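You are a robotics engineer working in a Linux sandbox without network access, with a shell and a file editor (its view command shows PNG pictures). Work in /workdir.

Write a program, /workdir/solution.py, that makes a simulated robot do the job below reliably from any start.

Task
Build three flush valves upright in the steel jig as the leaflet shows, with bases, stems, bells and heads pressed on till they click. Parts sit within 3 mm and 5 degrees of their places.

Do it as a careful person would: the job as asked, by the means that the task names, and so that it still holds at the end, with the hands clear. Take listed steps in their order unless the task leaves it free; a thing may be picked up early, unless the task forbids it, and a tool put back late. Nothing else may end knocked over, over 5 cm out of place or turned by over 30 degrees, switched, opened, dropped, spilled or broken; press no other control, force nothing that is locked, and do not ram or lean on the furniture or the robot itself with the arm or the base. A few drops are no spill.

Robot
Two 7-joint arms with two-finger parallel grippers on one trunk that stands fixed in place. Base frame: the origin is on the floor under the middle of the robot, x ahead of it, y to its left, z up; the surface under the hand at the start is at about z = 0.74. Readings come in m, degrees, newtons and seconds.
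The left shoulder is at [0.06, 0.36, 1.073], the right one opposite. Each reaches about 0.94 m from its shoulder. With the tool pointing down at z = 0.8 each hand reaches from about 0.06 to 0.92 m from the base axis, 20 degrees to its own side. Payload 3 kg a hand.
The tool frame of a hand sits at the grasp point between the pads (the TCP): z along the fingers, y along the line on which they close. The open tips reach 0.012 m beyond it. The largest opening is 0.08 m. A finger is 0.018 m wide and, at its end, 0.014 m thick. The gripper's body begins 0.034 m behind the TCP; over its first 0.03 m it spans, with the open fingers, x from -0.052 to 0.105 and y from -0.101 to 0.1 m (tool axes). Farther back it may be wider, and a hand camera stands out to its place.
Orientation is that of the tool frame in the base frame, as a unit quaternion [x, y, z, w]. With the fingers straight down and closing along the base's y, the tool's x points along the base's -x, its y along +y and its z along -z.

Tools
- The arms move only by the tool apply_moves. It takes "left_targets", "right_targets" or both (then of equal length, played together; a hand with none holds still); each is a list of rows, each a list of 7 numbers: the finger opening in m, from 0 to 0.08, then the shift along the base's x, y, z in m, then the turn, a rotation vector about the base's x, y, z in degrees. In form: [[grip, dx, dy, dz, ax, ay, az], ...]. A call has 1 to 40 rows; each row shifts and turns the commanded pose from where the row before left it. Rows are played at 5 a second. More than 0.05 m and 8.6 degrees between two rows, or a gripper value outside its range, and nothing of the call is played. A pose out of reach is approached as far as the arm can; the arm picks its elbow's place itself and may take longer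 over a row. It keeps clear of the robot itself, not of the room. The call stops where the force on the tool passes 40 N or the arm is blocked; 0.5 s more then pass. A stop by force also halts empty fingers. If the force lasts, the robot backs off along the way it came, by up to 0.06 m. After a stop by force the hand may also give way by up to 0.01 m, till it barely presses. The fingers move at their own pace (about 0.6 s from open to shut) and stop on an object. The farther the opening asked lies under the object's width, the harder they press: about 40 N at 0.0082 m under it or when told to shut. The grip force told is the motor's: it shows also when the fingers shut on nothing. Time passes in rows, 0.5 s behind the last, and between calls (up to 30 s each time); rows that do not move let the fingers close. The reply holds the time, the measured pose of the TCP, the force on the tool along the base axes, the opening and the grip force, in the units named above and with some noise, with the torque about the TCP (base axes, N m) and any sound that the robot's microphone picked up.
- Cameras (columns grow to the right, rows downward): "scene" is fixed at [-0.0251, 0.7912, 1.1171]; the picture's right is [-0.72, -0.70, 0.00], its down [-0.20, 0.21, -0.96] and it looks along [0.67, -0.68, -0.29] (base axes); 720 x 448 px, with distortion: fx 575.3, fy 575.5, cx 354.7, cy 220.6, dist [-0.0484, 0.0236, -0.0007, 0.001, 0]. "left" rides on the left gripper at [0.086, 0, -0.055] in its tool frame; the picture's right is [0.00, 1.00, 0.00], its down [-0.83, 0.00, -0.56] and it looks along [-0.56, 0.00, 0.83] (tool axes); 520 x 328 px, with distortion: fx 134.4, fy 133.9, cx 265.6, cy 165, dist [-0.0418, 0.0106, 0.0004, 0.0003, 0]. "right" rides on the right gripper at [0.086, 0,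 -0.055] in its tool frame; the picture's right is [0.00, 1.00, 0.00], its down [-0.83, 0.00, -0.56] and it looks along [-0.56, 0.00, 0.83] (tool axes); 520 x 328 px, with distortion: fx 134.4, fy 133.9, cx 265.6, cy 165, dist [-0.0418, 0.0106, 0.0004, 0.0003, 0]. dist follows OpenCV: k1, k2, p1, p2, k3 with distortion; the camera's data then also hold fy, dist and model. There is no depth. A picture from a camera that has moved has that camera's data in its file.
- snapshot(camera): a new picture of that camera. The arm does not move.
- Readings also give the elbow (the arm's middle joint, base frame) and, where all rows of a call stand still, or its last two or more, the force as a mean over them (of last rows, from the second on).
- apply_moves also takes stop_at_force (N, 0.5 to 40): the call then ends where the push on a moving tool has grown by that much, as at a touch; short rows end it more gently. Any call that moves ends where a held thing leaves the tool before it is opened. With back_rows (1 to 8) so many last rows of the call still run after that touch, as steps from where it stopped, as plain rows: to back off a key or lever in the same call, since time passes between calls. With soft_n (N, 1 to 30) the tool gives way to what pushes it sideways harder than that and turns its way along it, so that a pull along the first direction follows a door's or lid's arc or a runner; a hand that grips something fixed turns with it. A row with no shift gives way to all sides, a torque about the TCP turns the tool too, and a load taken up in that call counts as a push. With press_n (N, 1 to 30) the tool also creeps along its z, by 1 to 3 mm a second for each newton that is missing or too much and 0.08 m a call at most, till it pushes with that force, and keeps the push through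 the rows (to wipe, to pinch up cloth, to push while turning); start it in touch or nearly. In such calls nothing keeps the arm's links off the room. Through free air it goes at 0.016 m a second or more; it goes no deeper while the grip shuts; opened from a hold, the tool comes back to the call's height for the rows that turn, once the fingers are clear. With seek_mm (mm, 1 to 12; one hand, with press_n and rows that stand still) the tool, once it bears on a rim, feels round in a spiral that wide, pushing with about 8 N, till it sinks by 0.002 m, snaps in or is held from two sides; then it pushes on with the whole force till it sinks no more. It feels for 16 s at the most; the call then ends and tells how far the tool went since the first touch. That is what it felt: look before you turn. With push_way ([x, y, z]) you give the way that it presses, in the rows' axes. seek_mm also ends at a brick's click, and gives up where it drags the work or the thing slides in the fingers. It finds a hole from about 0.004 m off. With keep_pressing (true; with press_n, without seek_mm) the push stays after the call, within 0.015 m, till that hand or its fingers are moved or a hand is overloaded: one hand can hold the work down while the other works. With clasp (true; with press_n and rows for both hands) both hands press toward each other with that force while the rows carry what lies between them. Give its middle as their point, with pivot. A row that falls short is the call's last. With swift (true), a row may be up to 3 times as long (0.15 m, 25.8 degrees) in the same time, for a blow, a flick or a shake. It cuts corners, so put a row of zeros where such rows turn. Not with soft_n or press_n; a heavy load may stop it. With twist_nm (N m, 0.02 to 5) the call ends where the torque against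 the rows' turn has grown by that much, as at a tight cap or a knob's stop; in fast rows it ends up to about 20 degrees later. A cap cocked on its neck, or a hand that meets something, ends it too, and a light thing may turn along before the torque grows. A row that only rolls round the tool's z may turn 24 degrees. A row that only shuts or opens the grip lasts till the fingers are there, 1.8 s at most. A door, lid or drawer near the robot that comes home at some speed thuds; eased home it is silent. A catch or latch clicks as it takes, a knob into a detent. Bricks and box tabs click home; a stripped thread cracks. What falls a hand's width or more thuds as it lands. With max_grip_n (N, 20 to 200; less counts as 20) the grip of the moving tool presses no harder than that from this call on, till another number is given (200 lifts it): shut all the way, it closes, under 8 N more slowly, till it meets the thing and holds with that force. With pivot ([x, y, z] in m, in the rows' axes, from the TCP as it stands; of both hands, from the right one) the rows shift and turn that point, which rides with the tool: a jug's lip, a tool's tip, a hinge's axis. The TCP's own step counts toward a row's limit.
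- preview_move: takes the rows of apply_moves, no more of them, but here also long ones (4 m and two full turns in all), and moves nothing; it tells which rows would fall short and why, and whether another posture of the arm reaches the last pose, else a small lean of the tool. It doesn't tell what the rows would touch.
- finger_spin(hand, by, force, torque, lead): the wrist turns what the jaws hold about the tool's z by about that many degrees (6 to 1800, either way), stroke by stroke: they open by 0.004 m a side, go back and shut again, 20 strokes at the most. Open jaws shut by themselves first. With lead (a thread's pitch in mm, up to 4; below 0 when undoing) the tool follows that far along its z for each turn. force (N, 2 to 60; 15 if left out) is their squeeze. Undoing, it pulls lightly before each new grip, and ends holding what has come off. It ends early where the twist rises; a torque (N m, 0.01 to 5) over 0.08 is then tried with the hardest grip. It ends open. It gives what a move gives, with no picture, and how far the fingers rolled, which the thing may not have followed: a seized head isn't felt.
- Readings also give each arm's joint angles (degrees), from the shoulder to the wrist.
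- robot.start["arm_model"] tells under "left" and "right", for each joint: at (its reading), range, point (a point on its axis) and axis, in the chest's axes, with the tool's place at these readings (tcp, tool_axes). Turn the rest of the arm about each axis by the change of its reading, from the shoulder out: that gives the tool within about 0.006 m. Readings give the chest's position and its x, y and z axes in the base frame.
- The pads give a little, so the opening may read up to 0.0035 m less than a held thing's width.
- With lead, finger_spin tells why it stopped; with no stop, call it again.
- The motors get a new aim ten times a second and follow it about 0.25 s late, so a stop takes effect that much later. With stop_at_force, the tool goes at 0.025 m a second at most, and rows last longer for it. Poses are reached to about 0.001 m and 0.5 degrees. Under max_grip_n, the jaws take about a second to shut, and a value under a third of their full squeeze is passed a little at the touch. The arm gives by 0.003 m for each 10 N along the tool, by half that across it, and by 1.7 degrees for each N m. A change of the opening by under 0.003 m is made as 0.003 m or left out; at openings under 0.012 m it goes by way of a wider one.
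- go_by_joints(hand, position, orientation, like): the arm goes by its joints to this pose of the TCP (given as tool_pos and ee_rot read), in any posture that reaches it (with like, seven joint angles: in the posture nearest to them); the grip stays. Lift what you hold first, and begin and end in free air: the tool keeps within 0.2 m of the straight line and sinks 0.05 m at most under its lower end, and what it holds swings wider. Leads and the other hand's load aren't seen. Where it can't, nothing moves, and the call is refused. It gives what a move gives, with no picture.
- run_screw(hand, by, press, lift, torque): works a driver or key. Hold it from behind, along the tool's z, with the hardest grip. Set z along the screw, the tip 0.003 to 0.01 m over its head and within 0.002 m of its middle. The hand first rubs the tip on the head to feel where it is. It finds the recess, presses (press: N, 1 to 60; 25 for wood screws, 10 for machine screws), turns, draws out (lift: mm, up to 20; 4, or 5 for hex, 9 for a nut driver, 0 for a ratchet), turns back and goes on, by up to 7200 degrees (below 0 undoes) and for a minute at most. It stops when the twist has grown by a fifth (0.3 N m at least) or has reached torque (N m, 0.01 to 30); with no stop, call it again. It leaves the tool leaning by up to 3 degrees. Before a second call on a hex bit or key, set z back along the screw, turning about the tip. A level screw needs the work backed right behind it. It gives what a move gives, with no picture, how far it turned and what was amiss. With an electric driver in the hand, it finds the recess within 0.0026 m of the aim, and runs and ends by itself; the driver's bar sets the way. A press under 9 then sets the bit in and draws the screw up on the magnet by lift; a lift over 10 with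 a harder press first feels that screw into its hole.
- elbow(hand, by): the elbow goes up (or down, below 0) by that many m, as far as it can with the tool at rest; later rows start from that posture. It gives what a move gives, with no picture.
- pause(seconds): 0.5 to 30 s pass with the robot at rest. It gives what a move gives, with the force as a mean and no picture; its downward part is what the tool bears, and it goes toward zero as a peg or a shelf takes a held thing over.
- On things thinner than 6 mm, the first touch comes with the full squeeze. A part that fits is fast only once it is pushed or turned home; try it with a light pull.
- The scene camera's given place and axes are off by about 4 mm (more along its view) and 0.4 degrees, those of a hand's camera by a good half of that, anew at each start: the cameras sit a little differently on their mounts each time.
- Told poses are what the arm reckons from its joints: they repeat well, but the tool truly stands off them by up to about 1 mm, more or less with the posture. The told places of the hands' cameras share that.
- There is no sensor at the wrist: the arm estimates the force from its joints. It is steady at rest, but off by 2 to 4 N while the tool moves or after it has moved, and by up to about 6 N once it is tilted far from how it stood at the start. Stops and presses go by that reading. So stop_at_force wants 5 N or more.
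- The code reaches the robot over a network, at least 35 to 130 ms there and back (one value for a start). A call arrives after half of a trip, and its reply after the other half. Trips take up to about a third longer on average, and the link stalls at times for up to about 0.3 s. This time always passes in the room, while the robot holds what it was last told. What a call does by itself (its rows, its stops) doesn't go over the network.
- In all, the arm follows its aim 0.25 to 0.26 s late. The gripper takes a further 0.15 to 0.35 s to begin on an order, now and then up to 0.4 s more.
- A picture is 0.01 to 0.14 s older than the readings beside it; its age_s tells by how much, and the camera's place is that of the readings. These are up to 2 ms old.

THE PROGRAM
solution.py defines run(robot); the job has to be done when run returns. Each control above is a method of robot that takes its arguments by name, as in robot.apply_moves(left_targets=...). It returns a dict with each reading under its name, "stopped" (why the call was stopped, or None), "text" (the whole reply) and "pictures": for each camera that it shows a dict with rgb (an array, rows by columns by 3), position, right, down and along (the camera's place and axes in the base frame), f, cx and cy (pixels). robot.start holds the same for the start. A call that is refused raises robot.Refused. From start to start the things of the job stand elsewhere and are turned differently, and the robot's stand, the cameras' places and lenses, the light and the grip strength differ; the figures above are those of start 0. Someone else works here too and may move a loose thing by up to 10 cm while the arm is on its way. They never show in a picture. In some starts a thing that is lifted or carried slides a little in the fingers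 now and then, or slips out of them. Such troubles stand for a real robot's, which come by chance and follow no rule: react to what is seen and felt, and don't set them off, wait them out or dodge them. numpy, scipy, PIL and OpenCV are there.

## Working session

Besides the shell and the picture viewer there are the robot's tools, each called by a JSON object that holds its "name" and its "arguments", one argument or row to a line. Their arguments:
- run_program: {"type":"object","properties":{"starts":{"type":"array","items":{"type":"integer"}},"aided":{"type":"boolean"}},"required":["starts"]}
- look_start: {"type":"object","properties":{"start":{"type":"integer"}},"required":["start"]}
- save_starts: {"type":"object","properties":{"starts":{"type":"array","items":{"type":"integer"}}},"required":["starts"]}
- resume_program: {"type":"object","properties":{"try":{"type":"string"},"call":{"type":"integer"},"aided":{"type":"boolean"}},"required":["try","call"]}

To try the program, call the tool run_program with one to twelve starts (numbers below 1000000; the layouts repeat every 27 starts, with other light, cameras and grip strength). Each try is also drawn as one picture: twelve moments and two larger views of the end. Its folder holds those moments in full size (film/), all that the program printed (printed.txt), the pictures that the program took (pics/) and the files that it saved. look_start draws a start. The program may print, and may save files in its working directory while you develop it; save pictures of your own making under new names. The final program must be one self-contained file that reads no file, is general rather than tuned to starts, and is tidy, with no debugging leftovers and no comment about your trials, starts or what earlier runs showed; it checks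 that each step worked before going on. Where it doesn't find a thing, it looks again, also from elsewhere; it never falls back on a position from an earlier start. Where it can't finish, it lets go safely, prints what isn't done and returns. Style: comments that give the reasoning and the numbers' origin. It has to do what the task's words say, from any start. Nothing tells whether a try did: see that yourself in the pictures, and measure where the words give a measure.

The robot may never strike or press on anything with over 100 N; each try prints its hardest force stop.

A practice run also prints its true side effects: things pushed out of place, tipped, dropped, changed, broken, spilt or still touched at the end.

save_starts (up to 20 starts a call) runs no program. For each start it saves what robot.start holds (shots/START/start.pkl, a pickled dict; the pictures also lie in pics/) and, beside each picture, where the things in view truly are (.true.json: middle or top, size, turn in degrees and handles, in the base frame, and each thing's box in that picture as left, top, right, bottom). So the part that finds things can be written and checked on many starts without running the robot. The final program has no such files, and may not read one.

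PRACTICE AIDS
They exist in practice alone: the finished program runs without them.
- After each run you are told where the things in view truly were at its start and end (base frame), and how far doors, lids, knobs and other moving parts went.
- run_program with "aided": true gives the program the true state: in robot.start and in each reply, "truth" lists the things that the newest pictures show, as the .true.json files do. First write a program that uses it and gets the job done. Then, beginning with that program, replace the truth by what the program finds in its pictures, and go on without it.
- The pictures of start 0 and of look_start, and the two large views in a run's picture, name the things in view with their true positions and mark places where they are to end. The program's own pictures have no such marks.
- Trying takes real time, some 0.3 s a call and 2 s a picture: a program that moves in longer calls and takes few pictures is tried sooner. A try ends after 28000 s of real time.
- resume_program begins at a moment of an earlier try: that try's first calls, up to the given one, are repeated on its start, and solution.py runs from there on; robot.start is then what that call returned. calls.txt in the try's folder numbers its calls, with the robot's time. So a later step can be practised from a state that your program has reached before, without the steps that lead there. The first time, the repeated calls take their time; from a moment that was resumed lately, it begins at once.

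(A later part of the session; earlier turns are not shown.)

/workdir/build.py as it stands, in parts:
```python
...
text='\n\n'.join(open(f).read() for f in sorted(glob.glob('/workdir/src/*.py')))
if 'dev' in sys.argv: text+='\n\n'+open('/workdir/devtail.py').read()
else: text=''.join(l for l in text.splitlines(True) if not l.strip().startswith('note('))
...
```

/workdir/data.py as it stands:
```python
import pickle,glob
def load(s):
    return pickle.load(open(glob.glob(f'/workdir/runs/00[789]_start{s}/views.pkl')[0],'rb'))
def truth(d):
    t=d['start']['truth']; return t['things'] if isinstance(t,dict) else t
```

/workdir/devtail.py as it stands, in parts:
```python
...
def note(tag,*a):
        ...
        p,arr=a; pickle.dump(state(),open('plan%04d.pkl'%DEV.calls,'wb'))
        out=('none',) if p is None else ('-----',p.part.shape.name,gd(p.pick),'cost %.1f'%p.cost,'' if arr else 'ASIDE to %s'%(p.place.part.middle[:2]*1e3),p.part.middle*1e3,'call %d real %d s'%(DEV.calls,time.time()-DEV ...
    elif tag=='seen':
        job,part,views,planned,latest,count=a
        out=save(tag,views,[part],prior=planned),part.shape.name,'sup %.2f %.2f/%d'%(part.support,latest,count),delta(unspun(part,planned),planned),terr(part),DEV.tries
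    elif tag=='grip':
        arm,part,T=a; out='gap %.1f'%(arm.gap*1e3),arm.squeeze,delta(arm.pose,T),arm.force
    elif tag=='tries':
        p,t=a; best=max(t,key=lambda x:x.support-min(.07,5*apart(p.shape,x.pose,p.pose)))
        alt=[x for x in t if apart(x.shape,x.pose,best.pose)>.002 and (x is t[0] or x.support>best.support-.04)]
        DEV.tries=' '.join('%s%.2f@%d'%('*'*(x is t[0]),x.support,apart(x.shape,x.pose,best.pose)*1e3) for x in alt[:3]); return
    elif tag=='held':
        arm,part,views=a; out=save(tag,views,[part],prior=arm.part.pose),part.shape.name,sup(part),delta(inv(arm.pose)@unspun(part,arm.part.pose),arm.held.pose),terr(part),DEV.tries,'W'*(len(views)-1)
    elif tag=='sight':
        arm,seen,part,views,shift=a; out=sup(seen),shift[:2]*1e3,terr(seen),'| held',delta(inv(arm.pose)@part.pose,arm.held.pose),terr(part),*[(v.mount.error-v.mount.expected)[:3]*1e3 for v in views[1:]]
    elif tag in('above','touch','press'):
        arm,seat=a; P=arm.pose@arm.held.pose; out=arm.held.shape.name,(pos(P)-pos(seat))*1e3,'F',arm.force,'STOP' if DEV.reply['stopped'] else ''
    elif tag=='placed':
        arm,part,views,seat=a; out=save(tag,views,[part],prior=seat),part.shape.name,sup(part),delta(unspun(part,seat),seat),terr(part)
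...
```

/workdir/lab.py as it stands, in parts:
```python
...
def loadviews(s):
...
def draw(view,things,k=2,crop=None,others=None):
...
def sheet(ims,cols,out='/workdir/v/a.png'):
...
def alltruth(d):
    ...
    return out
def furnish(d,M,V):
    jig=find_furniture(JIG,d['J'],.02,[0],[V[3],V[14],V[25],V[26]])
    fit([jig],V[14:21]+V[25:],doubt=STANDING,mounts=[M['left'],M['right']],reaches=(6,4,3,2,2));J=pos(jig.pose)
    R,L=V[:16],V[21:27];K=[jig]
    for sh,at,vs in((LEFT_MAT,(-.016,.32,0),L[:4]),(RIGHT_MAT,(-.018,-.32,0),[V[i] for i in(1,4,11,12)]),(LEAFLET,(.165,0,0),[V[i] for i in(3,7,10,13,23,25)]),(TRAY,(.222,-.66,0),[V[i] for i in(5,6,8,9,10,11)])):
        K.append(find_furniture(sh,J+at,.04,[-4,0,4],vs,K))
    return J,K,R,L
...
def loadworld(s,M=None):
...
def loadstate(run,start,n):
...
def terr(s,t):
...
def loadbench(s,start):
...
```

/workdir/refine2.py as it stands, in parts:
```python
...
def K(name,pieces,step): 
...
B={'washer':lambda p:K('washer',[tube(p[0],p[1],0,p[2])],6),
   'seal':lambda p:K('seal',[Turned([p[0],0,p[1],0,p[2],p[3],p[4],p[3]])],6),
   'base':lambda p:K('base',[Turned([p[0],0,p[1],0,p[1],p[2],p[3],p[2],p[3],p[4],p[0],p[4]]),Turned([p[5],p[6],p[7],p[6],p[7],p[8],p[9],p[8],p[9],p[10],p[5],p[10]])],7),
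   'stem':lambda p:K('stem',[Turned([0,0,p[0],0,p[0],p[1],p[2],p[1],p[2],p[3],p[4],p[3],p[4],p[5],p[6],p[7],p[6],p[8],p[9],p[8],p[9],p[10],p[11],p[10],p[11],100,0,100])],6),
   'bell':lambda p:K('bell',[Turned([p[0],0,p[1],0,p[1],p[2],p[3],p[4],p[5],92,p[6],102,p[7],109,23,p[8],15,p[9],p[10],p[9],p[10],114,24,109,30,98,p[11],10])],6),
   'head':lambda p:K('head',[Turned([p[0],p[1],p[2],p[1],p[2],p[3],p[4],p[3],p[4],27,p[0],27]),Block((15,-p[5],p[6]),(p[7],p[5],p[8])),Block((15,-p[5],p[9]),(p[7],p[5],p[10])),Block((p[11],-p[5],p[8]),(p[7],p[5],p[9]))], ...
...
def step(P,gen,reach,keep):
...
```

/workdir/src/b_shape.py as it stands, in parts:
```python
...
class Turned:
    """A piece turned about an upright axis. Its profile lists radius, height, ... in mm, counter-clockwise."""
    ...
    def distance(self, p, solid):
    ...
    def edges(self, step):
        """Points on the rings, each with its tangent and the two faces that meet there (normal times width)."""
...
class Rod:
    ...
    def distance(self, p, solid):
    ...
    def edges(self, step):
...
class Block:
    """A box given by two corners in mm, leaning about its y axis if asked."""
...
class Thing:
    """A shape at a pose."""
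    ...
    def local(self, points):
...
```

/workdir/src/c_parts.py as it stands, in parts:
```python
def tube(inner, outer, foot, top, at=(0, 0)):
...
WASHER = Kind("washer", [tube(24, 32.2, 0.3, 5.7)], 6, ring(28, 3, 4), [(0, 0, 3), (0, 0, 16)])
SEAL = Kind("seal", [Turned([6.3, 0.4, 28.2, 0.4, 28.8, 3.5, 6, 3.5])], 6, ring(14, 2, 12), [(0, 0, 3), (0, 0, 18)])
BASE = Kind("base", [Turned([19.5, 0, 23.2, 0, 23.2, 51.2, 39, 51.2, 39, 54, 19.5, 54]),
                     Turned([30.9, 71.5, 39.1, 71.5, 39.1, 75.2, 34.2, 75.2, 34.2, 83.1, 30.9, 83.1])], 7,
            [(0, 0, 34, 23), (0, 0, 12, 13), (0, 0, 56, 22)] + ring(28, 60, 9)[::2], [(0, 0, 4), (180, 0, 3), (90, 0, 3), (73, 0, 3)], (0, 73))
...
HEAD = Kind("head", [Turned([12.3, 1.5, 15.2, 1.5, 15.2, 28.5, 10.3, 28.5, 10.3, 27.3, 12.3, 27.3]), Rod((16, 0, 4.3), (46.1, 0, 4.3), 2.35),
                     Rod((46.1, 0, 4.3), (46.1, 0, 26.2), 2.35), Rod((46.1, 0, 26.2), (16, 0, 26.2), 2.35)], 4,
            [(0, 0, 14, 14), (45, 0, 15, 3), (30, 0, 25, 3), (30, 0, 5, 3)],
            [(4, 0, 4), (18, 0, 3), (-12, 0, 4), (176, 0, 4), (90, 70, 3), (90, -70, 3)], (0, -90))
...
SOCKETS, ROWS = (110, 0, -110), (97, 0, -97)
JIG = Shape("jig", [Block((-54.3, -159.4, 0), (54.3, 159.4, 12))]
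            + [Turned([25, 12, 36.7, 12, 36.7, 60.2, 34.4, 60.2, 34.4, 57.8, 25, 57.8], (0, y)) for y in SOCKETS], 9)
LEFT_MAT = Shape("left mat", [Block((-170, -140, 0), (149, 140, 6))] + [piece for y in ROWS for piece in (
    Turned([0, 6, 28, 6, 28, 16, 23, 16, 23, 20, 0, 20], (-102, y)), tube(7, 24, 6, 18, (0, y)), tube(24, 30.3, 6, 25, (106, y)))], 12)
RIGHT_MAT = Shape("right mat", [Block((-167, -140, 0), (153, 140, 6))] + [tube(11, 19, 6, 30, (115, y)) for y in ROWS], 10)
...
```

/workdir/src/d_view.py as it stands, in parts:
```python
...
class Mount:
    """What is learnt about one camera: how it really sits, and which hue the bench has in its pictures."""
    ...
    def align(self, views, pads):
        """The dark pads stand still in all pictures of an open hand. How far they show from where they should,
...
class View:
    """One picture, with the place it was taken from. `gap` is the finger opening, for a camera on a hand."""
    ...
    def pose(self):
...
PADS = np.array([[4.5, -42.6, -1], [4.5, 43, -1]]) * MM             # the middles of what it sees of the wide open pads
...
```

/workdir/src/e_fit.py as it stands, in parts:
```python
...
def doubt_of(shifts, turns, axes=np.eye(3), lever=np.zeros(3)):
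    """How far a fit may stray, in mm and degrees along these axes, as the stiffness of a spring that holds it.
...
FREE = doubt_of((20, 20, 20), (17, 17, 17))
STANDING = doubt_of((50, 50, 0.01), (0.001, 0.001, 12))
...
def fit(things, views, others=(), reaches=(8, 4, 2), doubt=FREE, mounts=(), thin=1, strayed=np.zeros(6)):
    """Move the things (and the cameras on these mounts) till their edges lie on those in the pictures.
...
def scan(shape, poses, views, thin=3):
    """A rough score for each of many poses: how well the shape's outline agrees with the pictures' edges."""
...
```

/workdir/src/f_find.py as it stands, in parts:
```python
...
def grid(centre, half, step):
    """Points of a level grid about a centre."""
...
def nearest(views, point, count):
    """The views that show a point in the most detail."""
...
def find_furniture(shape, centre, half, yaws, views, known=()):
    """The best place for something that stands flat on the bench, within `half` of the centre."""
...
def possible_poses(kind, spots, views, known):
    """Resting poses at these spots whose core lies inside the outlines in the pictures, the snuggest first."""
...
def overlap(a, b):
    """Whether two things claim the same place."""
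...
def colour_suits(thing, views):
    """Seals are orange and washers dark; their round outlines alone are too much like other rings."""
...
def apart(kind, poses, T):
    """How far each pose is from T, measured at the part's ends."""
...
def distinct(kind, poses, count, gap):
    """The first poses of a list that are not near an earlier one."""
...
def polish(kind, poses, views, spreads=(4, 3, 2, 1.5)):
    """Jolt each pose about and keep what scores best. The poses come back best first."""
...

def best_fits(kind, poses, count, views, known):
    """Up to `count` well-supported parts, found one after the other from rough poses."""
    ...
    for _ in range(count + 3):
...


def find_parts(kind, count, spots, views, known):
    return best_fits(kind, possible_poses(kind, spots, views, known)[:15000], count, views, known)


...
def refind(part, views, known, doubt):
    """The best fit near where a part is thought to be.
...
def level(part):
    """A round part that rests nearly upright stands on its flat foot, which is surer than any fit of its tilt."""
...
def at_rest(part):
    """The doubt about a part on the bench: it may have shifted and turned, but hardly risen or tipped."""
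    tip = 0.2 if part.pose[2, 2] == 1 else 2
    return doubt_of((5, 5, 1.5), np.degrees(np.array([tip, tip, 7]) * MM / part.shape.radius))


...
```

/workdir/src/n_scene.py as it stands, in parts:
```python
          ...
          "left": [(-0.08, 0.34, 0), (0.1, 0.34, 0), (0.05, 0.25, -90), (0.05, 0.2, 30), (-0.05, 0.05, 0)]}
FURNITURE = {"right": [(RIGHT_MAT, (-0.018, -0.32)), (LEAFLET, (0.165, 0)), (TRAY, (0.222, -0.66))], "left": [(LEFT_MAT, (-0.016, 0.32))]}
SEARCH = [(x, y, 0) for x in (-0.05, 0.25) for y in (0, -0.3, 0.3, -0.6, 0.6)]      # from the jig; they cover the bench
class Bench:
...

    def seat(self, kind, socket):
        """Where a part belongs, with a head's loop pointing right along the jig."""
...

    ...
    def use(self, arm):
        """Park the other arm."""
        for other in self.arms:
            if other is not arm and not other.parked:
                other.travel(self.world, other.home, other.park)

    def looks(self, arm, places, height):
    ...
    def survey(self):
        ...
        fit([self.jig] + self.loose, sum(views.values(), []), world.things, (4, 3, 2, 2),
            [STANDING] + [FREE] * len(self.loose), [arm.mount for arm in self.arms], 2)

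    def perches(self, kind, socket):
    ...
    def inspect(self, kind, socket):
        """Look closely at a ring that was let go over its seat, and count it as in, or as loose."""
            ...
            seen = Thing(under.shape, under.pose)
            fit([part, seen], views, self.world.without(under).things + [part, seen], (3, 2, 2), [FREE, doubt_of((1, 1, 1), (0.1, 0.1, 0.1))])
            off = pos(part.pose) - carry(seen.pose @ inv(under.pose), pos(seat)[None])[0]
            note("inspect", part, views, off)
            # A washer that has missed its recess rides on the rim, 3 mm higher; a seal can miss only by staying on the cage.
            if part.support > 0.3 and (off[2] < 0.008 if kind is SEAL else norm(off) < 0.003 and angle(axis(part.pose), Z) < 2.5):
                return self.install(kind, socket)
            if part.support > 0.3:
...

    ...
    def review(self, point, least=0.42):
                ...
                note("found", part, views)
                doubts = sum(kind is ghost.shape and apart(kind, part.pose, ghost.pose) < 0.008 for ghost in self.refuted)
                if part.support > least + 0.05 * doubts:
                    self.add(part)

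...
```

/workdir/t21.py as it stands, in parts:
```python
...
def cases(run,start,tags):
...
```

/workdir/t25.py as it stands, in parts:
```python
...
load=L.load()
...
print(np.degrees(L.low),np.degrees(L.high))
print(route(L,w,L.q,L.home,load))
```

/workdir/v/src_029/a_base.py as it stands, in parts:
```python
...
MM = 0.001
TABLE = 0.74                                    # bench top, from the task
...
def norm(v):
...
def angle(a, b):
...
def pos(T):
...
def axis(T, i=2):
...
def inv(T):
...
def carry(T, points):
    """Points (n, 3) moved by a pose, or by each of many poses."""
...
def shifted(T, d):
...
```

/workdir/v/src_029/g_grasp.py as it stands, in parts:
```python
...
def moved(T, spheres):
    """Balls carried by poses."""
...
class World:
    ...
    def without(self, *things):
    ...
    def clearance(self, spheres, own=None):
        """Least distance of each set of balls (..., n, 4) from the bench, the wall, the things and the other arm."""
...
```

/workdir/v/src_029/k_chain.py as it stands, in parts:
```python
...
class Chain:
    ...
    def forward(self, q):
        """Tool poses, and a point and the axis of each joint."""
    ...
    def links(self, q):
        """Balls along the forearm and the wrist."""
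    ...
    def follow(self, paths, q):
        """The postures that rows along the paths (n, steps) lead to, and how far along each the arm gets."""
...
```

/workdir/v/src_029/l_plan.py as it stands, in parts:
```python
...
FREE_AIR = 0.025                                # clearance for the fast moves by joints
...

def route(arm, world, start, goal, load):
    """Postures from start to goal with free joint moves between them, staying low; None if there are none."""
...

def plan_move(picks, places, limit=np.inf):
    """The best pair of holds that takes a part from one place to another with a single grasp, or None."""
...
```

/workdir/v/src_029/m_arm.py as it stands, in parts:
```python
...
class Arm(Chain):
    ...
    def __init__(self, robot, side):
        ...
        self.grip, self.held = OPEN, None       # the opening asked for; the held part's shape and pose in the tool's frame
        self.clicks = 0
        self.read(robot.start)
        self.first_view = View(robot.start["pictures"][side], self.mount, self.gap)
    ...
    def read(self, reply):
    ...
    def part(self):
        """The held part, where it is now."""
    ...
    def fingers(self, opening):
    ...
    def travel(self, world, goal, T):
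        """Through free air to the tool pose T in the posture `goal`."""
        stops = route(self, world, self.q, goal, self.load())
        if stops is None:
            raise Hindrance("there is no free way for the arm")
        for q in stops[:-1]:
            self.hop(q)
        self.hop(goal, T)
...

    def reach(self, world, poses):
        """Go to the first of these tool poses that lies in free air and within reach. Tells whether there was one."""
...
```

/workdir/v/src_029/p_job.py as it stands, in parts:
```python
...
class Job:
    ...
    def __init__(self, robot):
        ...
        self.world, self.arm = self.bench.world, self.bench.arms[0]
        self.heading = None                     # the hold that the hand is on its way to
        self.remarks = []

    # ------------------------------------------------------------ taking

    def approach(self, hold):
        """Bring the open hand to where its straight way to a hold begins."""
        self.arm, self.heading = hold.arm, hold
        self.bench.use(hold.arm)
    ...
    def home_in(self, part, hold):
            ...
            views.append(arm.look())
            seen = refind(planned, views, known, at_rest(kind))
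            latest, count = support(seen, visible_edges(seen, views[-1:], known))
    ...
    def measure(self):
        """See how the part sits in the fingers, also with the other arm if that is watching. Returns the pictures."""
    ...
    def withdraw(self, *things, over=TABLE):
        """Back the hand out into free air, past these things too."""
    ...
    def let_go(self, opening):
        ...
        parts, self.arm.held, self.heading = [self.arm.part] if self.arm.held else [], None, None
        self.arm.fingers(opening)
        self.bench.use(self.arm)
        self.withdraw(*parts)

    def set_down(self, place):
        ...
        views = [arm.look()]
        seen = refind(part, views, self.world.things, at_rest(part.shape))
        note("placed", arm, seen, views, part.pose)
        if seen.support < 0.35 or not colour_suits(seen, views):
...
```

```bash
cd /workdir && cat > t29.py <<'EOF'
from lab import *
import lab
for st in map(int,sys.argv[1:]):
    d,M,V,sc=loadviews(st); J,ref=loadworld(st,M); views=V[:16]; K=[t for t in ref if t.shape is not HEAD]
    sp=grid(J+[.1,-.35,0],.45,.007); x,y,_=(sp-J).T; sp=sp[(x>-.24)&(x<.46)&(abs(y)<.8)]
    P=possible_poses(HEAD,sp,views,K); H=[r for r in ref if r.shape is HEAD]
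    _fit=fit
    def f2(th,*a,**k):
        b=min(apart(HEAD,th[0].pose,r.pose) for r in H); _fit(th,*a,**k); print('%d>%d:%.2f/t%d'%(b*1e3,min(apart(HEAD,th[0].pose,r.pose) for r in H)*1e3,th[0].support,angle(axis(th[0].pose),Z)),end=' ')
    _pol=polish
    def p2(k,poses,v):
        print('\nrough',np.sort(np.min([apart(HEAD,poses,r.pose) for r in H],0)*1e3)[:6].round(),end=' '); return _pol(k,poses,v)
    lab.fit,lab.polish=f2,p2; f=best_fits(HEAD,P[:15000],3,views,K); lab.fit,lab.polish=_fit,_pol; print()
EOF
export OMP_NUM_THREADS=1 OPENBLAS_NUM_THREADS=1; python t29.py 12 > /tmp/a 2>&1 & python t29.py 18 > /tmp/b 2>&1; wait; cat /tmp/a /tmp/b
```

```text
rough [ 4.  6.  7.  9. 10. 10.] 2>0:0.82/t0 7>0:0.82/t1 30>30:0.75/t178 11>1:0.82/t1 8>6:0.68/t0 4>1:0.76/t0 3>1:0.76/t0 
rough [ 4.  7.  9. 10. 10. 10.] 7>0:0.82/t1 4>1:0.82/t1 8>4:0.69/t0 4>1:0.76/t0 31>30:0.66/t172 3>1:0.76/t0 31>31:0.70/t178 
rough [ 4. 10. 10. 16. 16. 18.] 7>0:0.82/t1 4>1:0.82/t1 30>31:0.76/t178 8>4:0.69/t0 2>1:0.76/t0 31>30:0.66/t172 8>1:0.76/t0 
rough [ 4. 10. 10. 16. 16. 18.] 7>0:0.82/t1 4>1:0.82/t1 30>31:0.76/t178 2>1:0.76/t0 8>1:0.76/t0 6>1:0.76/t0 31>31:0.70/t179 
rough [ 4. 10. 10. 16. 16. 18.] 7>0:0.82/t1 4>1:0.82/t1 30>31:0.76/t178 2>1:0.76/t0 8>1:0.76/t0 6>1:0.76/t0 31>31:0.70/t179 
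rough [ 4. 10. 10. 16. 16. 18.] 7>0:0.82/t1 4>1:0.82/t1 30>31:0.76/t178 2>1:0.76/t0 8>1:0.76/t0 6>1:0.76/t0 31>31:0.70/t179 

rough [6. 7. 7. 8. 8. 9.] 1>0:0.74/t8 3>0:0.76/t1 10>2:0.68/t11 31>30:0.72/t177 9>0:0.76/t2 9>3:0.66/t4 30>31:0.70/t171 
rough [ 6.  7.  8.  9.  9. 10.] 1>0:0.74/t8 4>0:0.76/t1 10>2:0.68/t11 9>3:0.66/t4 11>0:0.77/t2 30>31:0.70/t171 6>1:0.76/t1 
rough [ 6.  9. 12. 12. 13. 14.] 4>1:0.74/t8 5>1:0.74/t8 4>0:0.76/t1 5>0:0.74/t7 32>30:0.72/t177 11>0:0.77/t2 6>1:0.76/t1 
rough [ 6.  9. 12. 13. 14. 15.] 4>1:0.74/t8 5>1:0.74/t8 4>0:0.76/t1 5>0:0.74/t7 32>30:0.72/t177 11>0:0.77/t2 31>31:0.70/t171 
rough [ 6.  9. 12. 13. 14. 15.] 4>1:0.74/t8 5>1:0.74/t8 4>0:0.76/t1 5>0:0.74/t7 32>30:0.72/t177 11>0:0.77/t2 31>31:0.70/t171 
rough [ 6.  9. 12. 13. 14. 15.] 4>1:0.74/t8 5>1:0.74/t8 4>0:0.76/t1 5>0:0.74/t7 32>30:0.72/t177 11>0:0.77/t2 31>31:0.70/t171 
```

```bash
cd /workdir && python - <<'EOF'
s=open('src/f_find.py').read()
a=s.index('def best_fits('); b=s.index('def find_parts(')
s=s[:a]+'''def unclaimed(kind, poses, things):
    """Those of the poses that don't put a part where one of these things is."""
    for thing in things:
        poses = poses[np.mean(thing.distance(carry(poses, kind.core[:, :3])) < 6 * MM, 1) < 0.3]
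    return poses


def best_fits(kind, poses, count, views, known):
    """Up to `count` well-supported parts, found one after the other from rough poses."""
    poses, found = poses[np.argsort(-scan(kind, poses, views, 5))], []
    for _ in range(count + 3):
        if not len(poses) or sum(thing.support > 0.6 for thing in found) >= count:
            break
        rough = distinct(kind, poses, 30, 0.006 + 0.06 * kind.radius)
        tries = [Thing(kind, T) for T in distinct(kind, unclaimed(kind, polish(kind, rough, views), found), 7, 0.003 + 0.1 * kind.radius)]
        for thing in tries:
            fit([thing], nearest(views, thing.middle, 8), known + found, (5, 4, 3, 2))
        sound = [t for t in tries if t.support > 0.3 and colour_suits(t, views) and not any(overlap(t, other) for other in known + found)]
        if sound:
            found.append(level(max(sound, key=lambda thing: thing.support)))
        poses = unclaimed(kind, poses, found[-1:] if sound else tries + [Thing(kind, T) for T in rough[:5]])
    found.sort(key=lambda thing: -thing.support)
    return found[:count]


'''+s[b:]
open('src/f_find.py','w').write(s)
s=open('lab.py').read()
s=s.replace("def furnish(d,M,V):\n","""def furnish(d,M,V):
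    for h in('left','right'):
        st=d['start']; v0=View(st['pictures'][h],M[h],.08); T=pose(st[h+'_tool_pos'],Rotation.from_quat(st[h+'_ee_rot']).as_matrix())
        M[h].doubt=Mount(1.5,.2).doubt; M[h].align([v for v in V if v.hand==h],carry(inv(v0.told)@T,PADS))
""")
open('lab.py','w').write(s)
EOF
export OMP_NUM_THREADS=1 OPENBLAS_NUM_THREADS=1; python t27.py 2 3 12 13 15 18 25 > /tmp/a 2>&1 & python t27.py 20 23 26 21 14 24 22 > /tmp/b 2>&1; wait; cat /tmp/a /tmp/b
```

```text
2 jig0 0.53/0 F 0.64 0.38 0.51 0.61 0.40 | bas 3 0.61 sea 3 0.86 was 3 0.60 bel 3 0.77 ste 3 0.45 hea 3 0.75 32s
3 jig0 0.60/2 F 0.72 0.42 0.57 0.67 0.42 | bas 3 0.70 sea 3 0.87 was 3 0.70 bel 3 0.80 ste 3 0.57 hea 3 0.79 31s
12 jig0 0.47/1 F 0.69 0.39 0.54 0.68 0.42 | bas 3 0.68 sea 3 0.82 was 3 0.66 bel 3 0.73 ste 3 0.55 hea 3 0.69 32s
13 jig0 0.36/4 F 0.63 0.26 0.57 0.63 0.43 | bas 3 0.51 OFF5 sea 3 0.82 was 3 0.47 OFF5 bel 3 0.81 ste 3 0.67 hea 3 0.78 33s
15 jig0 0.53/2 F 0.68 0.42 0.47 0.68 0.32 | bas 3 0.69 sea 3 0.88 was 3 0.72 bel 3 0.72 ste 3 0.41 OFF5 hea 3 0.70 33s
18 jig0 0.47/1 F 0.66 0.41 0.41 0.65 0.38 | bas 3 0.66 sea 3 0.86 was 3 0.66 bel 3 0.76 ste 3 0.57 hea 3 0.73 34s
25 jig0 0.42/0 F 0.62 0.31 0.51 0.69 0.37 | bas 3 0.66 sea 3 0.86 was 3 0.64 bel 3 0.77 ste 3 0.47 hea 3 0.68 33s
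20 jig0 0.49/2 F 0.67 0.36 0.57 0.64 0.39 | bas 3 0.69 sea 3 0.80 was 3 0.62 bel 3 0.75 ste 3 0.62 hea 3 0.80 27s
23 jig0 0.47/3 F 0.70 0.44 0.48 0.68 0.38 | bas 3 0.70 sea 3 0.89 was 3 0.73 bel 3 0.77 ste 3 0.54 hea 3 0.76 32s
26 jig0 0.50/0 F 0.74 0.48 0.60 0.69 0.41 | bas 3 0.61 sea 3 0.89 was 3 0.70 bel 3 0.79 ste 3 0.52 OFF5 hea 3 0.76 33s
21 jig0 0.55/2 F 0.72 0.46 0.44 0.69 0.38 | bas 3 0.73 sea 3 0.89 was 3 0.73 bel 3 0.80 ste 3 0.50 hea 3 0.77 33s
14 jig0 0.43/10 F 0.65 0.39 0.53 0.67 0.37 | bas 3 0.68 sea 3 0.88 was 3 0.71 bel 3 0.78 ste 3 0.52 hea 3 0.69 33s
24 jig0 0.68/3 F 0.66 0.31 0.49 0.64 0.41 | bas 3 0.64 sea 3 0.79 was 3 0.63 bel 3 0.74 ste 3 0.66 hea 3 0.76 30s
22 jig0 0.39/4 F 0.67 0.37 0.42 0.65 0.38 | bas 3 0.68 sea 3 0.79 was 3 0.63 bel 3 0.78 ste 3 0.60 hea 3 0.77 33s
```

```bash
cd /workdir && cat > t30.py <<'EOF'
from lab import *
st=13; d,M,V,sc=loadviews(st); J,K,R,L=furnish(d,M,V); s=SimpleNamespace(truth=alltruth(d))
print(M['left'].expected*[1e3,1e3,1e3,57,57,57],M['left'].error*[1e3,1e3,1e3,57,57,57])
sp=grid(J+[.1,.35,0],.45,.007)
for kind in (BASE,SEAL,WASHER):
    f=find_parts(kind,3,sp,L,K); K+=f
    for t in f: print(kind.name,'%.2f'%t.support,terr(s,t))
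sheet([draw(L[i],K,2)[:500,170:870] for i in (0,1,2,3)],2)
print([np.percentile(v.edges[...,2]/np.maximum(cv2.resize(((v.rgb.astype('f')+4)/100)**2.2,None,fx=2,fy=2).mean(2),.005)**.77,50) for v in (L[0],R[0],sc)])
EOF
export OMP_NUM_THREADS=1 OPENBLAS_NUM_THREADS=1; python t30.py
```

```text
[-0.5766  1.3476 -2.644  -0.0454 -0.0176  0.0119] [-0.3811  1.4606 -2.752   0.0412 -0.1225  0.015 ]
base 0.54 [-1.2295  0.4601  0.7134]
base 0.54 [-1.2485 -0.2103  1.3077]
base 0.51 [-0.1312  0.1552  1.2077]
seal 0.83 [-0.6931  0.9593 -0.0547]
seal 0.83 [-0.6036  1.1117 -0.45  ]
seal 0.82 [-0.6863  0.9024 -0.8583]
washer 0.53 [-1.4349  1.3647 -0.2332]
washer 0.49 [-0.1036  2.3354 -1.2503]
washer 0.47 [-0.5046  1.626  -0.5398]
[np.float32(0.56323713), np.float32(0.33181593), np.float32(0.26251876)]
```

View /workdir/v/a.png

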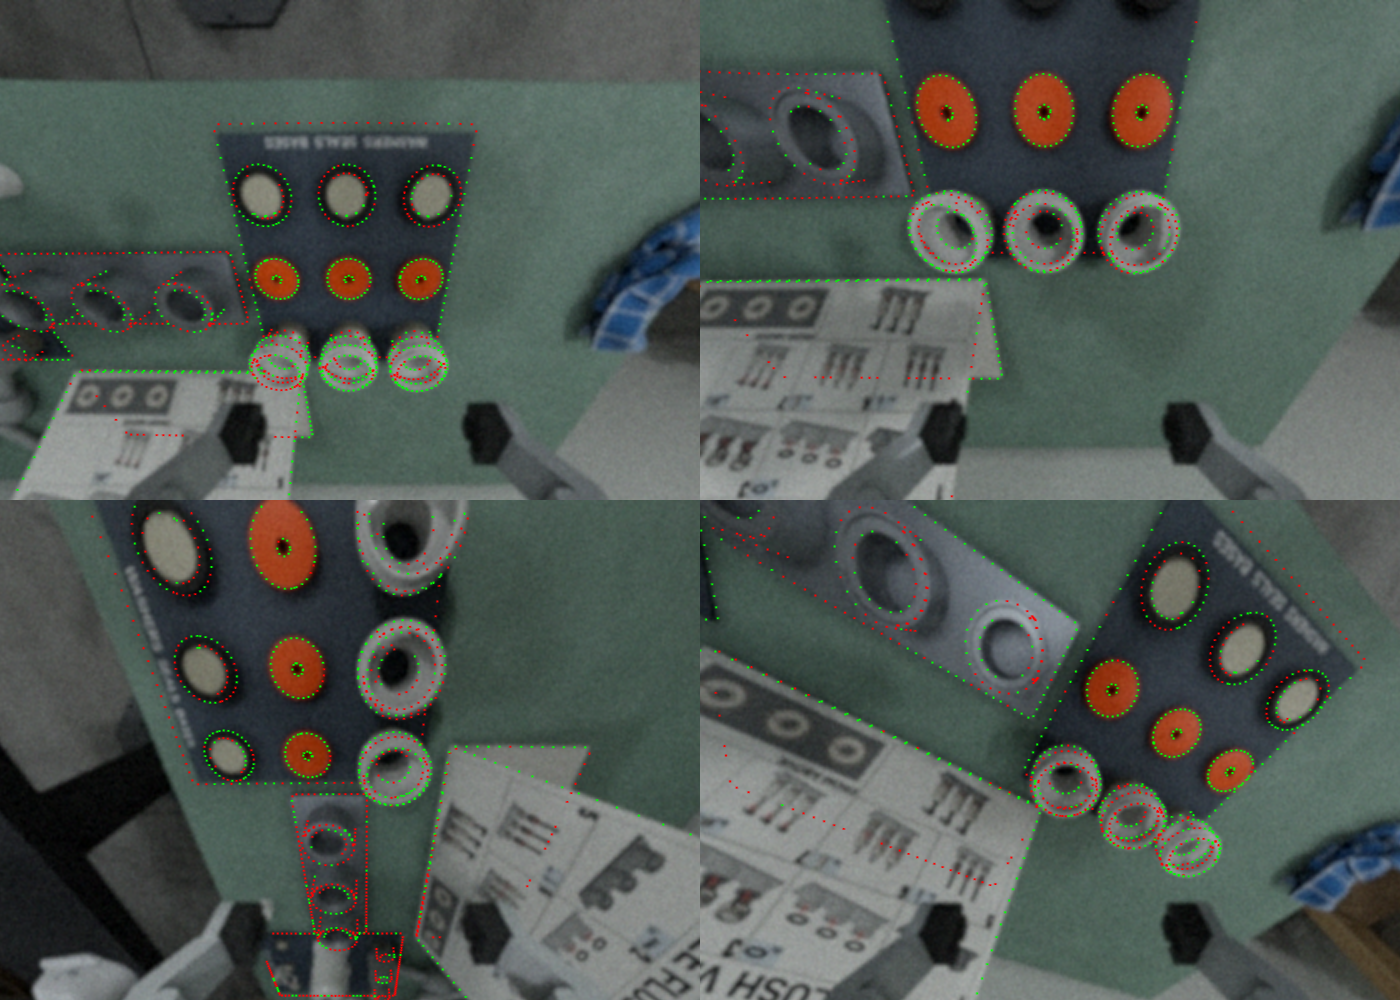

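```bash
cd /workdir && cat > t31.py <<'EOF'
from lab import *
for st in map(int,sys.argv[1:]):
    d,M,V,sc=loadviews(st); J,K,R,L=furnish(d,M,V); _,ref=loadworld(st); P=[t for t in ref if isinstance(t.shape,Kind)]
    m=K[1]; se=np.mean([m.local(t.middle) for t in P if t.shape is SEAL],0)*1e3; s0=m.support
    m2=find_furniture(LEFT_MAT,J+(-.016,.32,0),.04,[-4,0,4],L[:4],K[:1]+P); se2=np.mean([m2.local(t.middle) for t in P if t.shape is SEAL],0)*1e3
    r=K[2]; r2=find_furniture(RIGHT_MAT,J+(-.018,-.32,0),.04,[-4,0,4],[V[i] for i in(1,4,11,12)],K[:1]+P)
    print(st,'%.2f'%s0,se[:2].round(1),'%.2f'%m2.support,se2[:2].round(1),((pos(m2.pose)-J)*1e3)[:2].round(),'| R %.2f %.2f'%(r.support,r2.support),((pos(r.pose)-pos(r2.pose))*1e3)[:2].round(1),((pos(r2.pose)-J)*1e3)[:2].round(),flush=True)
EOF
export OMP_NUM_THREADS=1 OPENBLAS_NUM_THREADS=1; python t31.py 13 6 19 24 25 0 1 > /tmp/a 2>&1 & python t31.py 2 3 4 5 7 8 9 > /tmp/b 2>&1; wait; cat /tmp/a /tmp/b
```

```text
13 0.26 [1.9 0.5] 0.44 [1.2 0.5] [-23. 320.] | R 0.57 0.72 [0. 0.] [ -19. -320.]
6 0.35 [-0.1  0.6] 0.62 [-0.5  0.7] [-23. 328.] | R 0.31 0.54 [-2.  -3.4] [ -15. -324.]
19 0.30 [ 1.7 -0.1] 0.52 [ 1.4 -0.1] [-23. 320.] | R 0.54 0.64 [ 0.1 -0. ] [ -19. -320.]
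24 0.31 [2.4 1.8] 0.52 [2.5 1.8] [-24. 320.] | R 0.49 0.66 [0. 0.] [ -20. -321.]
25 0.31 [1.5 0.1] 0.56 [-1.6  0.1] [-21. 320.] | R 0.51 0.62 [0.1 0. ] [ -19. -320.]
0 0.34 [4.1 1.3] 0.56 [2.9 1.2] [-23. 319.] | R 0.52 0.72 [0. 0.] [ -10. -332.]
1 0.42 [-5.5  0.5] 0.64 [-5.3  0.6] [-16. 320.] | R 0.58 0.74 [-0. -0.] [ -18. -321.]
2 0.38 [-5.9 -1. ] 0.57 [-5.4 -1. ] [-15. 319.] | R 0.51 0.63 [0. 0.] [ -18. -320.]
3 0.42 [-5.7  0. ] 0.66 [-5.5  0. ] [-15. 320.] | R 0.57 0.66 [0. 0.] [ -18. -320.]
4 0.46 [-5.9  0.7] 0.71 [-5.8  0.8] [-15. 322.] | R 0.54 0.67 [0. 0.] [ -19. -321.]
5 0.34 [ 2.8 -0.6] 0.61 [ 2.  -0.5] [-23. 320.] | R 0.44 0.56 [0. 0.] [ -16. -325.]
7 0.45 [-5.7  0.7] 0.71 [-5.6  0.8] [-16. 320.] | R 0.55 0.65 [-0. -0.] [ -19. -321.]
8 0.45 [-6.4  0.3] 0.72 [-6.3  0.3] [-15. 319.] | R 0.44 0.59 [ 0. -0.] [ -18. -320.]
9 0.45 [-5.7  0.2] 0.71 [-5.5  0.3] [-15. 327.] | R 0.49 0.67 [ 0. -0.] [ -23. -325.]
```

```bash
cd /workdir && cat > t32.py <<'EOF'
from refine2 import *
import refine2
for n in list(B): del B[n]
B['left mat']=lambda p:K('left mat',[Block((p[0],-p[1],0),(p[2],p[1],p[3]))]+[q for y in ROWS for q in (Turned([0,6,p[4],6,p[4],16,p[5],16,p[5],p[6],0,p[6]],(p[7],y)),tube(7,24,6,18,(p[8],y)),tube(24,p[9],6,p[10],(p[11],y)))],12)
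P['left mat']=[-164.4,140,154.6,6,28,23,20,-102,0,30.3,25,106]
refine2.FREE=STANDING
def sc(it):
    for st in range(it,27,4):
        d,M,V,_=loadviews(st); J,Kn=loadworld(st,M); pp=[t for t in Kn if t.shape in(SEAL,WASHER,BASE)]; m=next(t for t in Kn if t.shape is LEFT_MAT)
        m.pose=shifted(m.pose,(np.mean([t.middle for t in pp if t.shape is SEAL],0)-pos(m.pose))*[1,1,0])
        if it==0: print([np.round(m.local(t.middle)[:2]*1e3).tolist() for t in pp if t.shape is not SEAL])
        yield [m],[None],V[21:27],[],[t for t in Kn if t is not m]
for it in range(4): step(P,sc(it),3,{'left mat':[3,8]})
d,M,V,_=loadviews(8); J,Kn=loadworld(8,M); m=next(t for t in Kn if t.shape is LEFT_MAT); m.shape=B['left mat'](P['left mat']); fit([m],V[21:27],Kn,(8,6,4,2),STANDING)
s=loadstate(29,15,50); m2=next(t for t in s.world if t.shape is LEFT_MAT); m2.shape=m.shape; s2=loadstate(29,15,61);fit([m2],s.views+s2.views,s.known,(8,6,4,2),STANDING)
sheet([draw(V[22],[m],2,others=Kn)[:500,170:870],draw(s2.views[0],[m2],2,others=s2.known)[:500,170:870]],2)
EOF
export OMP_NUM_THREADS=1 OPENBLAS_NUM_THREADS=1; python t32.py
```

```text
[[106.0, 96.0], [105.0, -98.0], [106.0, -1.0], [-102.0, -96.0], [-102.0, 0.0], [-102.0, 97.0]]
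[[106.0, 96.0], [106.0, -0.0], [106.0, -97.0], [-102.0, 0.0], [-102.0, -97.0], [-102.0, 98.0]]
[[106.0, 96.0], [106.0, -0.0], [105.0, -97.0], [-102.0, -0.0], [-102.0, -97.0], [-102.0, 97.0]]
[[106.0, -1.0], [106.0, 96.0], [105.0, -97.0], [-102.0, 0.0], [-102.0, 97.0], [-102.0, -97.0]]
[[106.0, -97.0], [106.0, -0.0], [106.0, 97.0], [-102.0, -0.0], [-102.0, -97.0], [-102.0, 97.0]]
[[106.0, 96.0], [105.0, -97.0], [105.0, -1.0], [-102.0, 98.0], [-102.0, 0.0], [-102.0, -97.0]]
[[106.0, 97.0], [105.0, -97.0], [105.0, -0.0], [-102.0, -96.0], [-102.0, 1.0], [-102.0, 98.0]]
left mat 0.812 -164.7? 139.9 155.5? 6.0 28.0? 22.4 18.7? -102.4? 0.0 30.3 25.1? 105.4?
left mat 0.806 -164.8? 140.0 155.3? 6.0 28.0? 22.1 18.7? -102.6? 0.0 30.1 24.9? 105.4?
left mat 0.832 -165.1? 140.0 155.2? 6.0 28.0? 22.1 18.6 -102.9? 0.0 30.0 25.3? 105.1?
left mat 0.837 -165.3? 139.9 154.8? 6.0 28.0? 22.1 18.5? -103.2? 0.0 30.0 25.2? 104.7?
```

View /workdir/v/a.png

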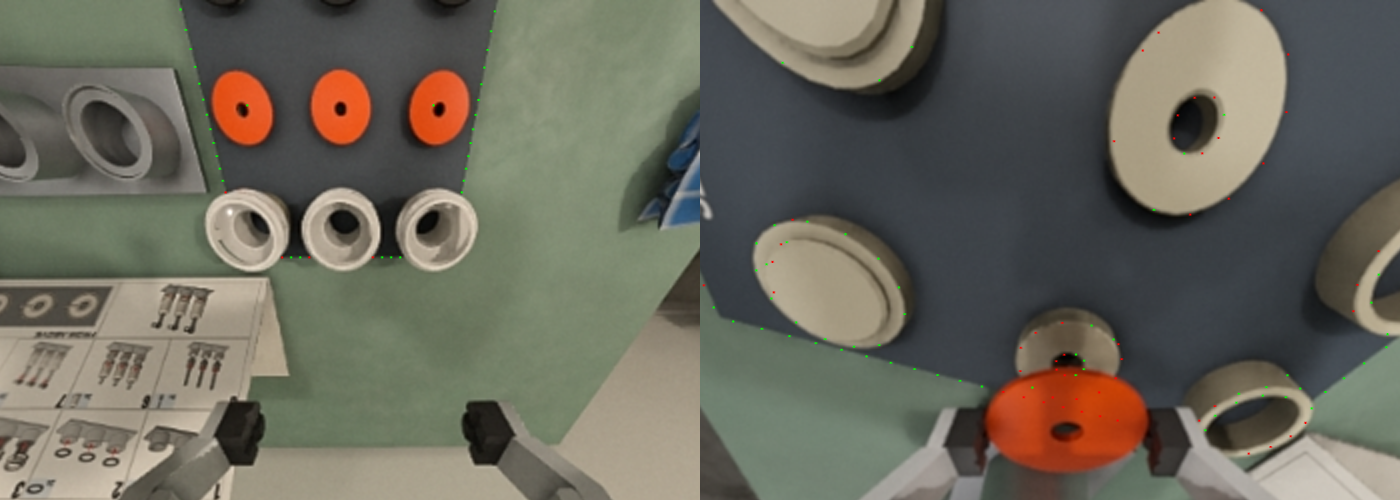

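```bash
cd /workdir && python - <<'EOF'
def sub(f,*pairs):
    s=open('src/'+f).read()
    for a,b in zip(pairs[::2],pairs[1::2]):
        assert s.count(a)==1,(f,a,s.count(a)); s=s.replace(a,b)
    open('src/'+f,'w').write(s)
sub('c_parts.py',"Block((-170, -140, 0), (149, 140, 6))","Block((-164.7, -140, 0), (155.3, 140, 6))","28, 16, 23, 16, 23, 20, 0, 20], (-102, y))","28, 16, 22.3, 16, 22.3, 19, 0, 19], (-102, y))","tube(24, 30.3, 6, 25, (106, y))","tube(24, 30.1, 6, 25, (105.5, y))")
sub('f_find.py',"part.pose[2, 2] == 1 else 2","angle(axis(part.pose), Z) < 0.5 and part.shape.round else 2")
s=open('src/l_plan.py').read()
a=s.index('def route('); b=s.index('def plan_move(')
s=s[:a]+'''def route(arm, world, start, goal, load, rounds=1):
    """Postures from start to goal with free joint moves between them, staying low; None if there are none."""
    def free(q):
        return np.minimum(world.clearance(moved(arm.forward(q)[0], load), arm), world.clearance(arm.links(q), arm))

    def sound(q):
        """Near an end that is itself tight, less room has to do."""
        return free(q) >= np.minimum(FREE_AIR, (tight + 0.03 * np.abs(q[:, None] - stops[:2]).max(2)).min(1))

    @functools.cache
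    def passable(i, k):
        line = np.linspace(stops[i], stops[k], int(np.abs(stops[i] - stops[k]).max() / 0.03) + 2)
        return sound(line[::4]).all() and sound(line).all()

    def shortest():
        """The shortest chain of stops; its legs are checked only once they are wanted."""
        height = pos(arm.forward(stops)[0])[:, 2] - TABLE
        costs = cdist(stops, stops) + 3 * (height + height[:, None]) + 0.3
        for _ in range(300):
            before, legs = dijkstra(costs, indices=1, return_predecessors=True)[1], [(0, 0)]
            if before[0] < 0:
                break
            while legs[-1][1] != 1:
                legs.append((legs[-1][1], before[legs[-1][1]]))
            barred = next((leg for leg in legs[1:] if not passable(*leg)), None)
            if barred is None:
                return [stops[k] for _, k in legs[1:]]
            costs[barred] = costs[barred[::-1]] = np.inf
        return None

    stops = np.array([start, goal])
    tight = free(stops) - 3 * MM
    if passable(0, 1):
        return [goal]

    # Stops are sought where the arm has just been, above both ends and the middle, and scattered about all these.
    seeds = np.array([start, goal, (start + goal) / 2, arm.home])
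    track, reached = arm.follow(shifted(arm.forward(seeds)[0][:, None], np.outer(np.arange(14) * 0.025, Z)), seeds)
    likely = np.vstack([seeds[2:], *arm.trail[-8:], track[:, 1::2][reached[:, 1::2]]])
    for spread in (0.25, 0.35, 0.5, 0.35, 0.5)[:rounds]:
        more = np.vstack([likely, arm.rng.choice(likely, 70) + arm.rng.normal(0, spread, (70, 7))])
        more = more[((more > arm.low + 0.15) & (more < arm.high - 0.15)).all(1)]
        stops = np.vstack([stops[:2], more[sound(more)]])
        passable.cache_clear()
        if way := shortest():
            return way
    return None


'''+s[b:]
open('src/l_plan.py','w').write(s)
sub('m_arm.py',"        self.clicks = 0\n","        self.clicks, self.trail, self.rng = 0, [], np.random.default_rng(0)\n",
 "route(self, world, self.q, goal, self.load())","route(self, world, self.q, goal, self.load(), 5)",
 "        for q in stops[:-1]:\n","        self.trail += [self.q, *stops[:-1]]\n        for q in stops[:-1]:\n")
sub('n_scene.py',"(LEFT_MAT, (-0.016, 0.32))","(LEFT_MAT, (-0.021, 0.32))",
 '''            [STANDING] + [FREE] * len(self.loose), [arm.mount for arm in self.arms], 2)
''','''            [STANDING] + [at_rest(part) for part in self.loose], [arm.mount for arm in self.arms], 2)
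''',
 '''            fit([part, seen], views, self.world.without(under).things + [part, seen], (3, 2, 2), [FREE, doubt_of((1, 1, 1), (0.1, 0.1, 0.1))])
''','''            fit([level(part), seen], views, self.world.without(under).things + [part, seen], (3, 2, 2), [at_rest(part), doubt_of([1] * 3, [0.1] * 3)])
''',
 '''            # A washer that has missed its recess rides on the rim, 3 mm higher; a seal can miss only by staying on the cage.
            if part.support > 0.3 and (off[2] < 0.008 if kind is SEAL else norm(off) < 0.003 and angle(axis(part.pose), Z) < 2.5):
''','''            # A washer has 2.3 mm of play in its recess, and one that has missed it rides on the rim, where the fingers
            # can get it; so each vain grip speaks for its being home. A seal can miss only by staying on the cage.
            play = 0.0025 + 0.0015 * self.doubts(part)
            if part.support > 0.3 and (off[2] < 0.008 if kind is SEAL else norm(off[:2]) < play and off[2] < play):
''',
 '''                doubts = sum(kind is ghost.shape and apart(kind, part.pose, ghost.pose) < 0.008 for ghost in self.refuted)
                if part.support > least + 0.05 * doubts:
''','''                if part.support > least + 0.05 * self.doubts(part):
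''',
 '''    def seat(self, kind, socket):''','''    def doubts(self, part):
        """How often such a part was thought to lie just there, and could not be had."""
        return sum(part.shape is ghost.shape and apart(part.shape, part.pose, ghost.pose) < 0.008 for ghost in self.refuted)

    def seat(self, kind, socket):''',
 '''        """Park the other arm."""
        for other in self.arms:
            if other is not arm and not other.parked:
                other.travel(self.world, other.home, other.park)
''','''        """Park the other arm. If this one is in its way, this one makes room first."""
        for other in self.arms:
            if other is not arm and not other.parked:
                try:
                    other.go_home(self.world)
                except Hindrance:
                    if not arm.in_free_air(self.world):
                        raise
                    arm.go_home(self.world)
                    other.go_home(self.world)
''')
sub('m_arm.py','''    def reach(self, world, poses):''','''    def go_home(self, world):
        self.travel(world, self.home, self.park)

    def in_free_air(self, world):
        return world.clearance(moved(self.pose, self.load()), self) > 0.01

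    def reach(self, world, poses):''')
sub('p_job.py',"seen = refind(planned, views, known, at_rest(kind))","seen = level(refind(planned, views, known, at_rest(planned)))",
 '''        self.arm.fingers(opening)
        self.bench.use(self.arm)
''','''        self.arm.fingers(opening)
        with contextlib.suppress(Hindrance):
            self.bench.use(self.arm)
''',
 "        seen = refind(part, views, self.world.things, at_rest(part.shape))\n","        seen = level(refind(level(part), views, self.world.things, at_rest(part)))\n",
 '''        self.heading = None
        self.bench.use(arm)
        if arm.held:
            self.withdraw()
            self.measure()
''','''        self.heading = None
        with contextlib.suppress(Hindrance):
            self.bench.use(arm)
        if arm.held:
            self.withdraw()
            self.bench.use(arm)
            self.measure()
''')
s=open('devtail.py').read()
s=s.replace("p,t=a; best=max(t,key=lambda x:x.support-min(.07,5*apart(p.shape,x.pose,p.pose)))","best,t=a").replace("DEV.tries=' '.join(","DEV.tries='L '*(best is not t[0])+' '.join(")
open('devtail.py','w').write(s)
EOF
cat > t33.py <<'EOF'
from t21 import *
import lab
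def note(tag,*a):
    if tag=='inspect': print(a[0].shape.name,'%.2f'%a[0].support,(a[2]*1e3).round(1),'%.1f'%angle(axis(a[0].pose),Z),terr(s,a[0]).round(1))
lab.note=note
for st in (0,15):
    b=None
    for c in cases(29,st,('inspect',)):
        s=loadstate(*c[:3]); b=b or loadbench(s,st); p=s.things[0]; b.world.things=list(s.world); b.jig=next(t for t in s.world if t.shape is JIG); b.loose=[]
        so=min(SOCKETS,key=lambda so:norm(pos(b.seat(p.shape,so))-p.middle)); b.built={(BASE,so):t for t in s.world if t.shape is BASE and norm(t.middle-p.middle)<.04}
        b.look_around=lambda *a:s.views; b.inspect(p.shape,so)
EOF
export OMP_NUM_THREADS=1 OPENBLAS_NUM_THREADS=1; python t33.py; sed -i 's/print(route(L,w,L.q,L.home,load))/for k in range(6): t0=time.time(); r=route(L,w,L.q,L.home,load,5); print(r and len(r),time.time()-t0)/' t25.py; python t25.py | tail -6
```

```text
washer 0.73 [ 0.4 -0.1 -1.4] 0.0 [ 1.9  1.1 -1.2]
washer 0.71 [ 0.5  0.2 -1.7] 0.0 [ 1.8  1.4 -2. ]
washer 0.74 [ 1.  -0.4 -1.6] 0.0 [ 2.3  0.8 -1.6]
washer 0.76 [ 0.9 -0.1 -1.6] 0.0 [ 2.3  0.7 -1.6]
washer 0.74 [ 1.3 -0.4 -1.6] 0.0 [ 2.5  0.9 -1.5]
washer 0.74 [ 0.7 -0.2 -1.6] 0.0 [ 2.4  1.  -1.7]
washer 0.73 [ 0.6  0.2 -1.6] 0.0 [ 1.6  1.4 -1.4]
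washer 0.73 [ 1.  -0.4 -1.6] 0.0 [ 1.7  1.  -1.7]
washer 0.74 [ 1.1 -0.4 -1.7] 0.0 [ 1.9  1.1 -1.7]
washer 0.73 [ 1.5  0.1 -1.8] 0.0 [ 2.2  1.5 -2.1]
washer 0.72 [ 0.9 -0.6 -1.7] 0.0 [ 2.5  0.9 -1.8]
washer 0.72 [-0.3 -0.7  0.1] 0.0 [0.4 0.6 0.6]
seal 0.74 [ 1.1 -0.5 -0.1] 0.0 [ 2.   0.6 -1.1]
seal 0.73 [-0.6 -0.5 -0.1] 0.0 [ 1.9  1.6 -1. ]
seal 0.71 [ 2.  -1.2 -0.2] 0.0 [ 1.1  1.6 -1.4]
washer 0.70 [ 1.1  0.5 -1.2] 0.0 [ 0.4  0.2 -1.5]
washer 0.70 [-0.4  0.5 -0.8] 0.0 [-0.8  1.  -0.8]
washer 0.70 [ 0.   0.7 -1. ] 0.0 [-0.4  1.2 -1.1]
washer 0.70 [-0.7  0.6 -0.7] 0.0 [-0.1  0.3 -0.6]
washer 0.71 [-0.6  0.6 -0.7] 0.0 [ 0.2  0.2 -0.6]
washer 0.70 [-0.4  0.7 -1.1] 0.0 [ 0.2  0.5 -1.1]
washer 0.71 [ 1.4  0.4 -1.6] 0.0 [ 0.2  0.2 -1.3]
seal 0.68 [-0.8 -2.   1. ] 0.0 [-0.5  0.3  0. ]
seal 0.73 [ 0.5 -1.3  0.1] 0.0 [-0.5  0.6 -0.8]
seal 0.71 [ 0.8  1.4 -0. ] 0.0 [-0.4  0.1 -1. ]
2 0.25113368034362793
2 0.03337454795837402
2 0.0760812759399414
2 0.10550761222839355
2 0.09865689277648926
3 0.3093090057373047
```

```bash
cd /workdir && sed -i 's/norm(off\[:2\]) < play and off\[2\] < play)/norm(off[:2]) < play and off[2] < play - 0.0015)/' src/n_scene.py && python build.py dev && python names.py
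```

```text
2103 lines
undefined set()
unused {'face'}
```

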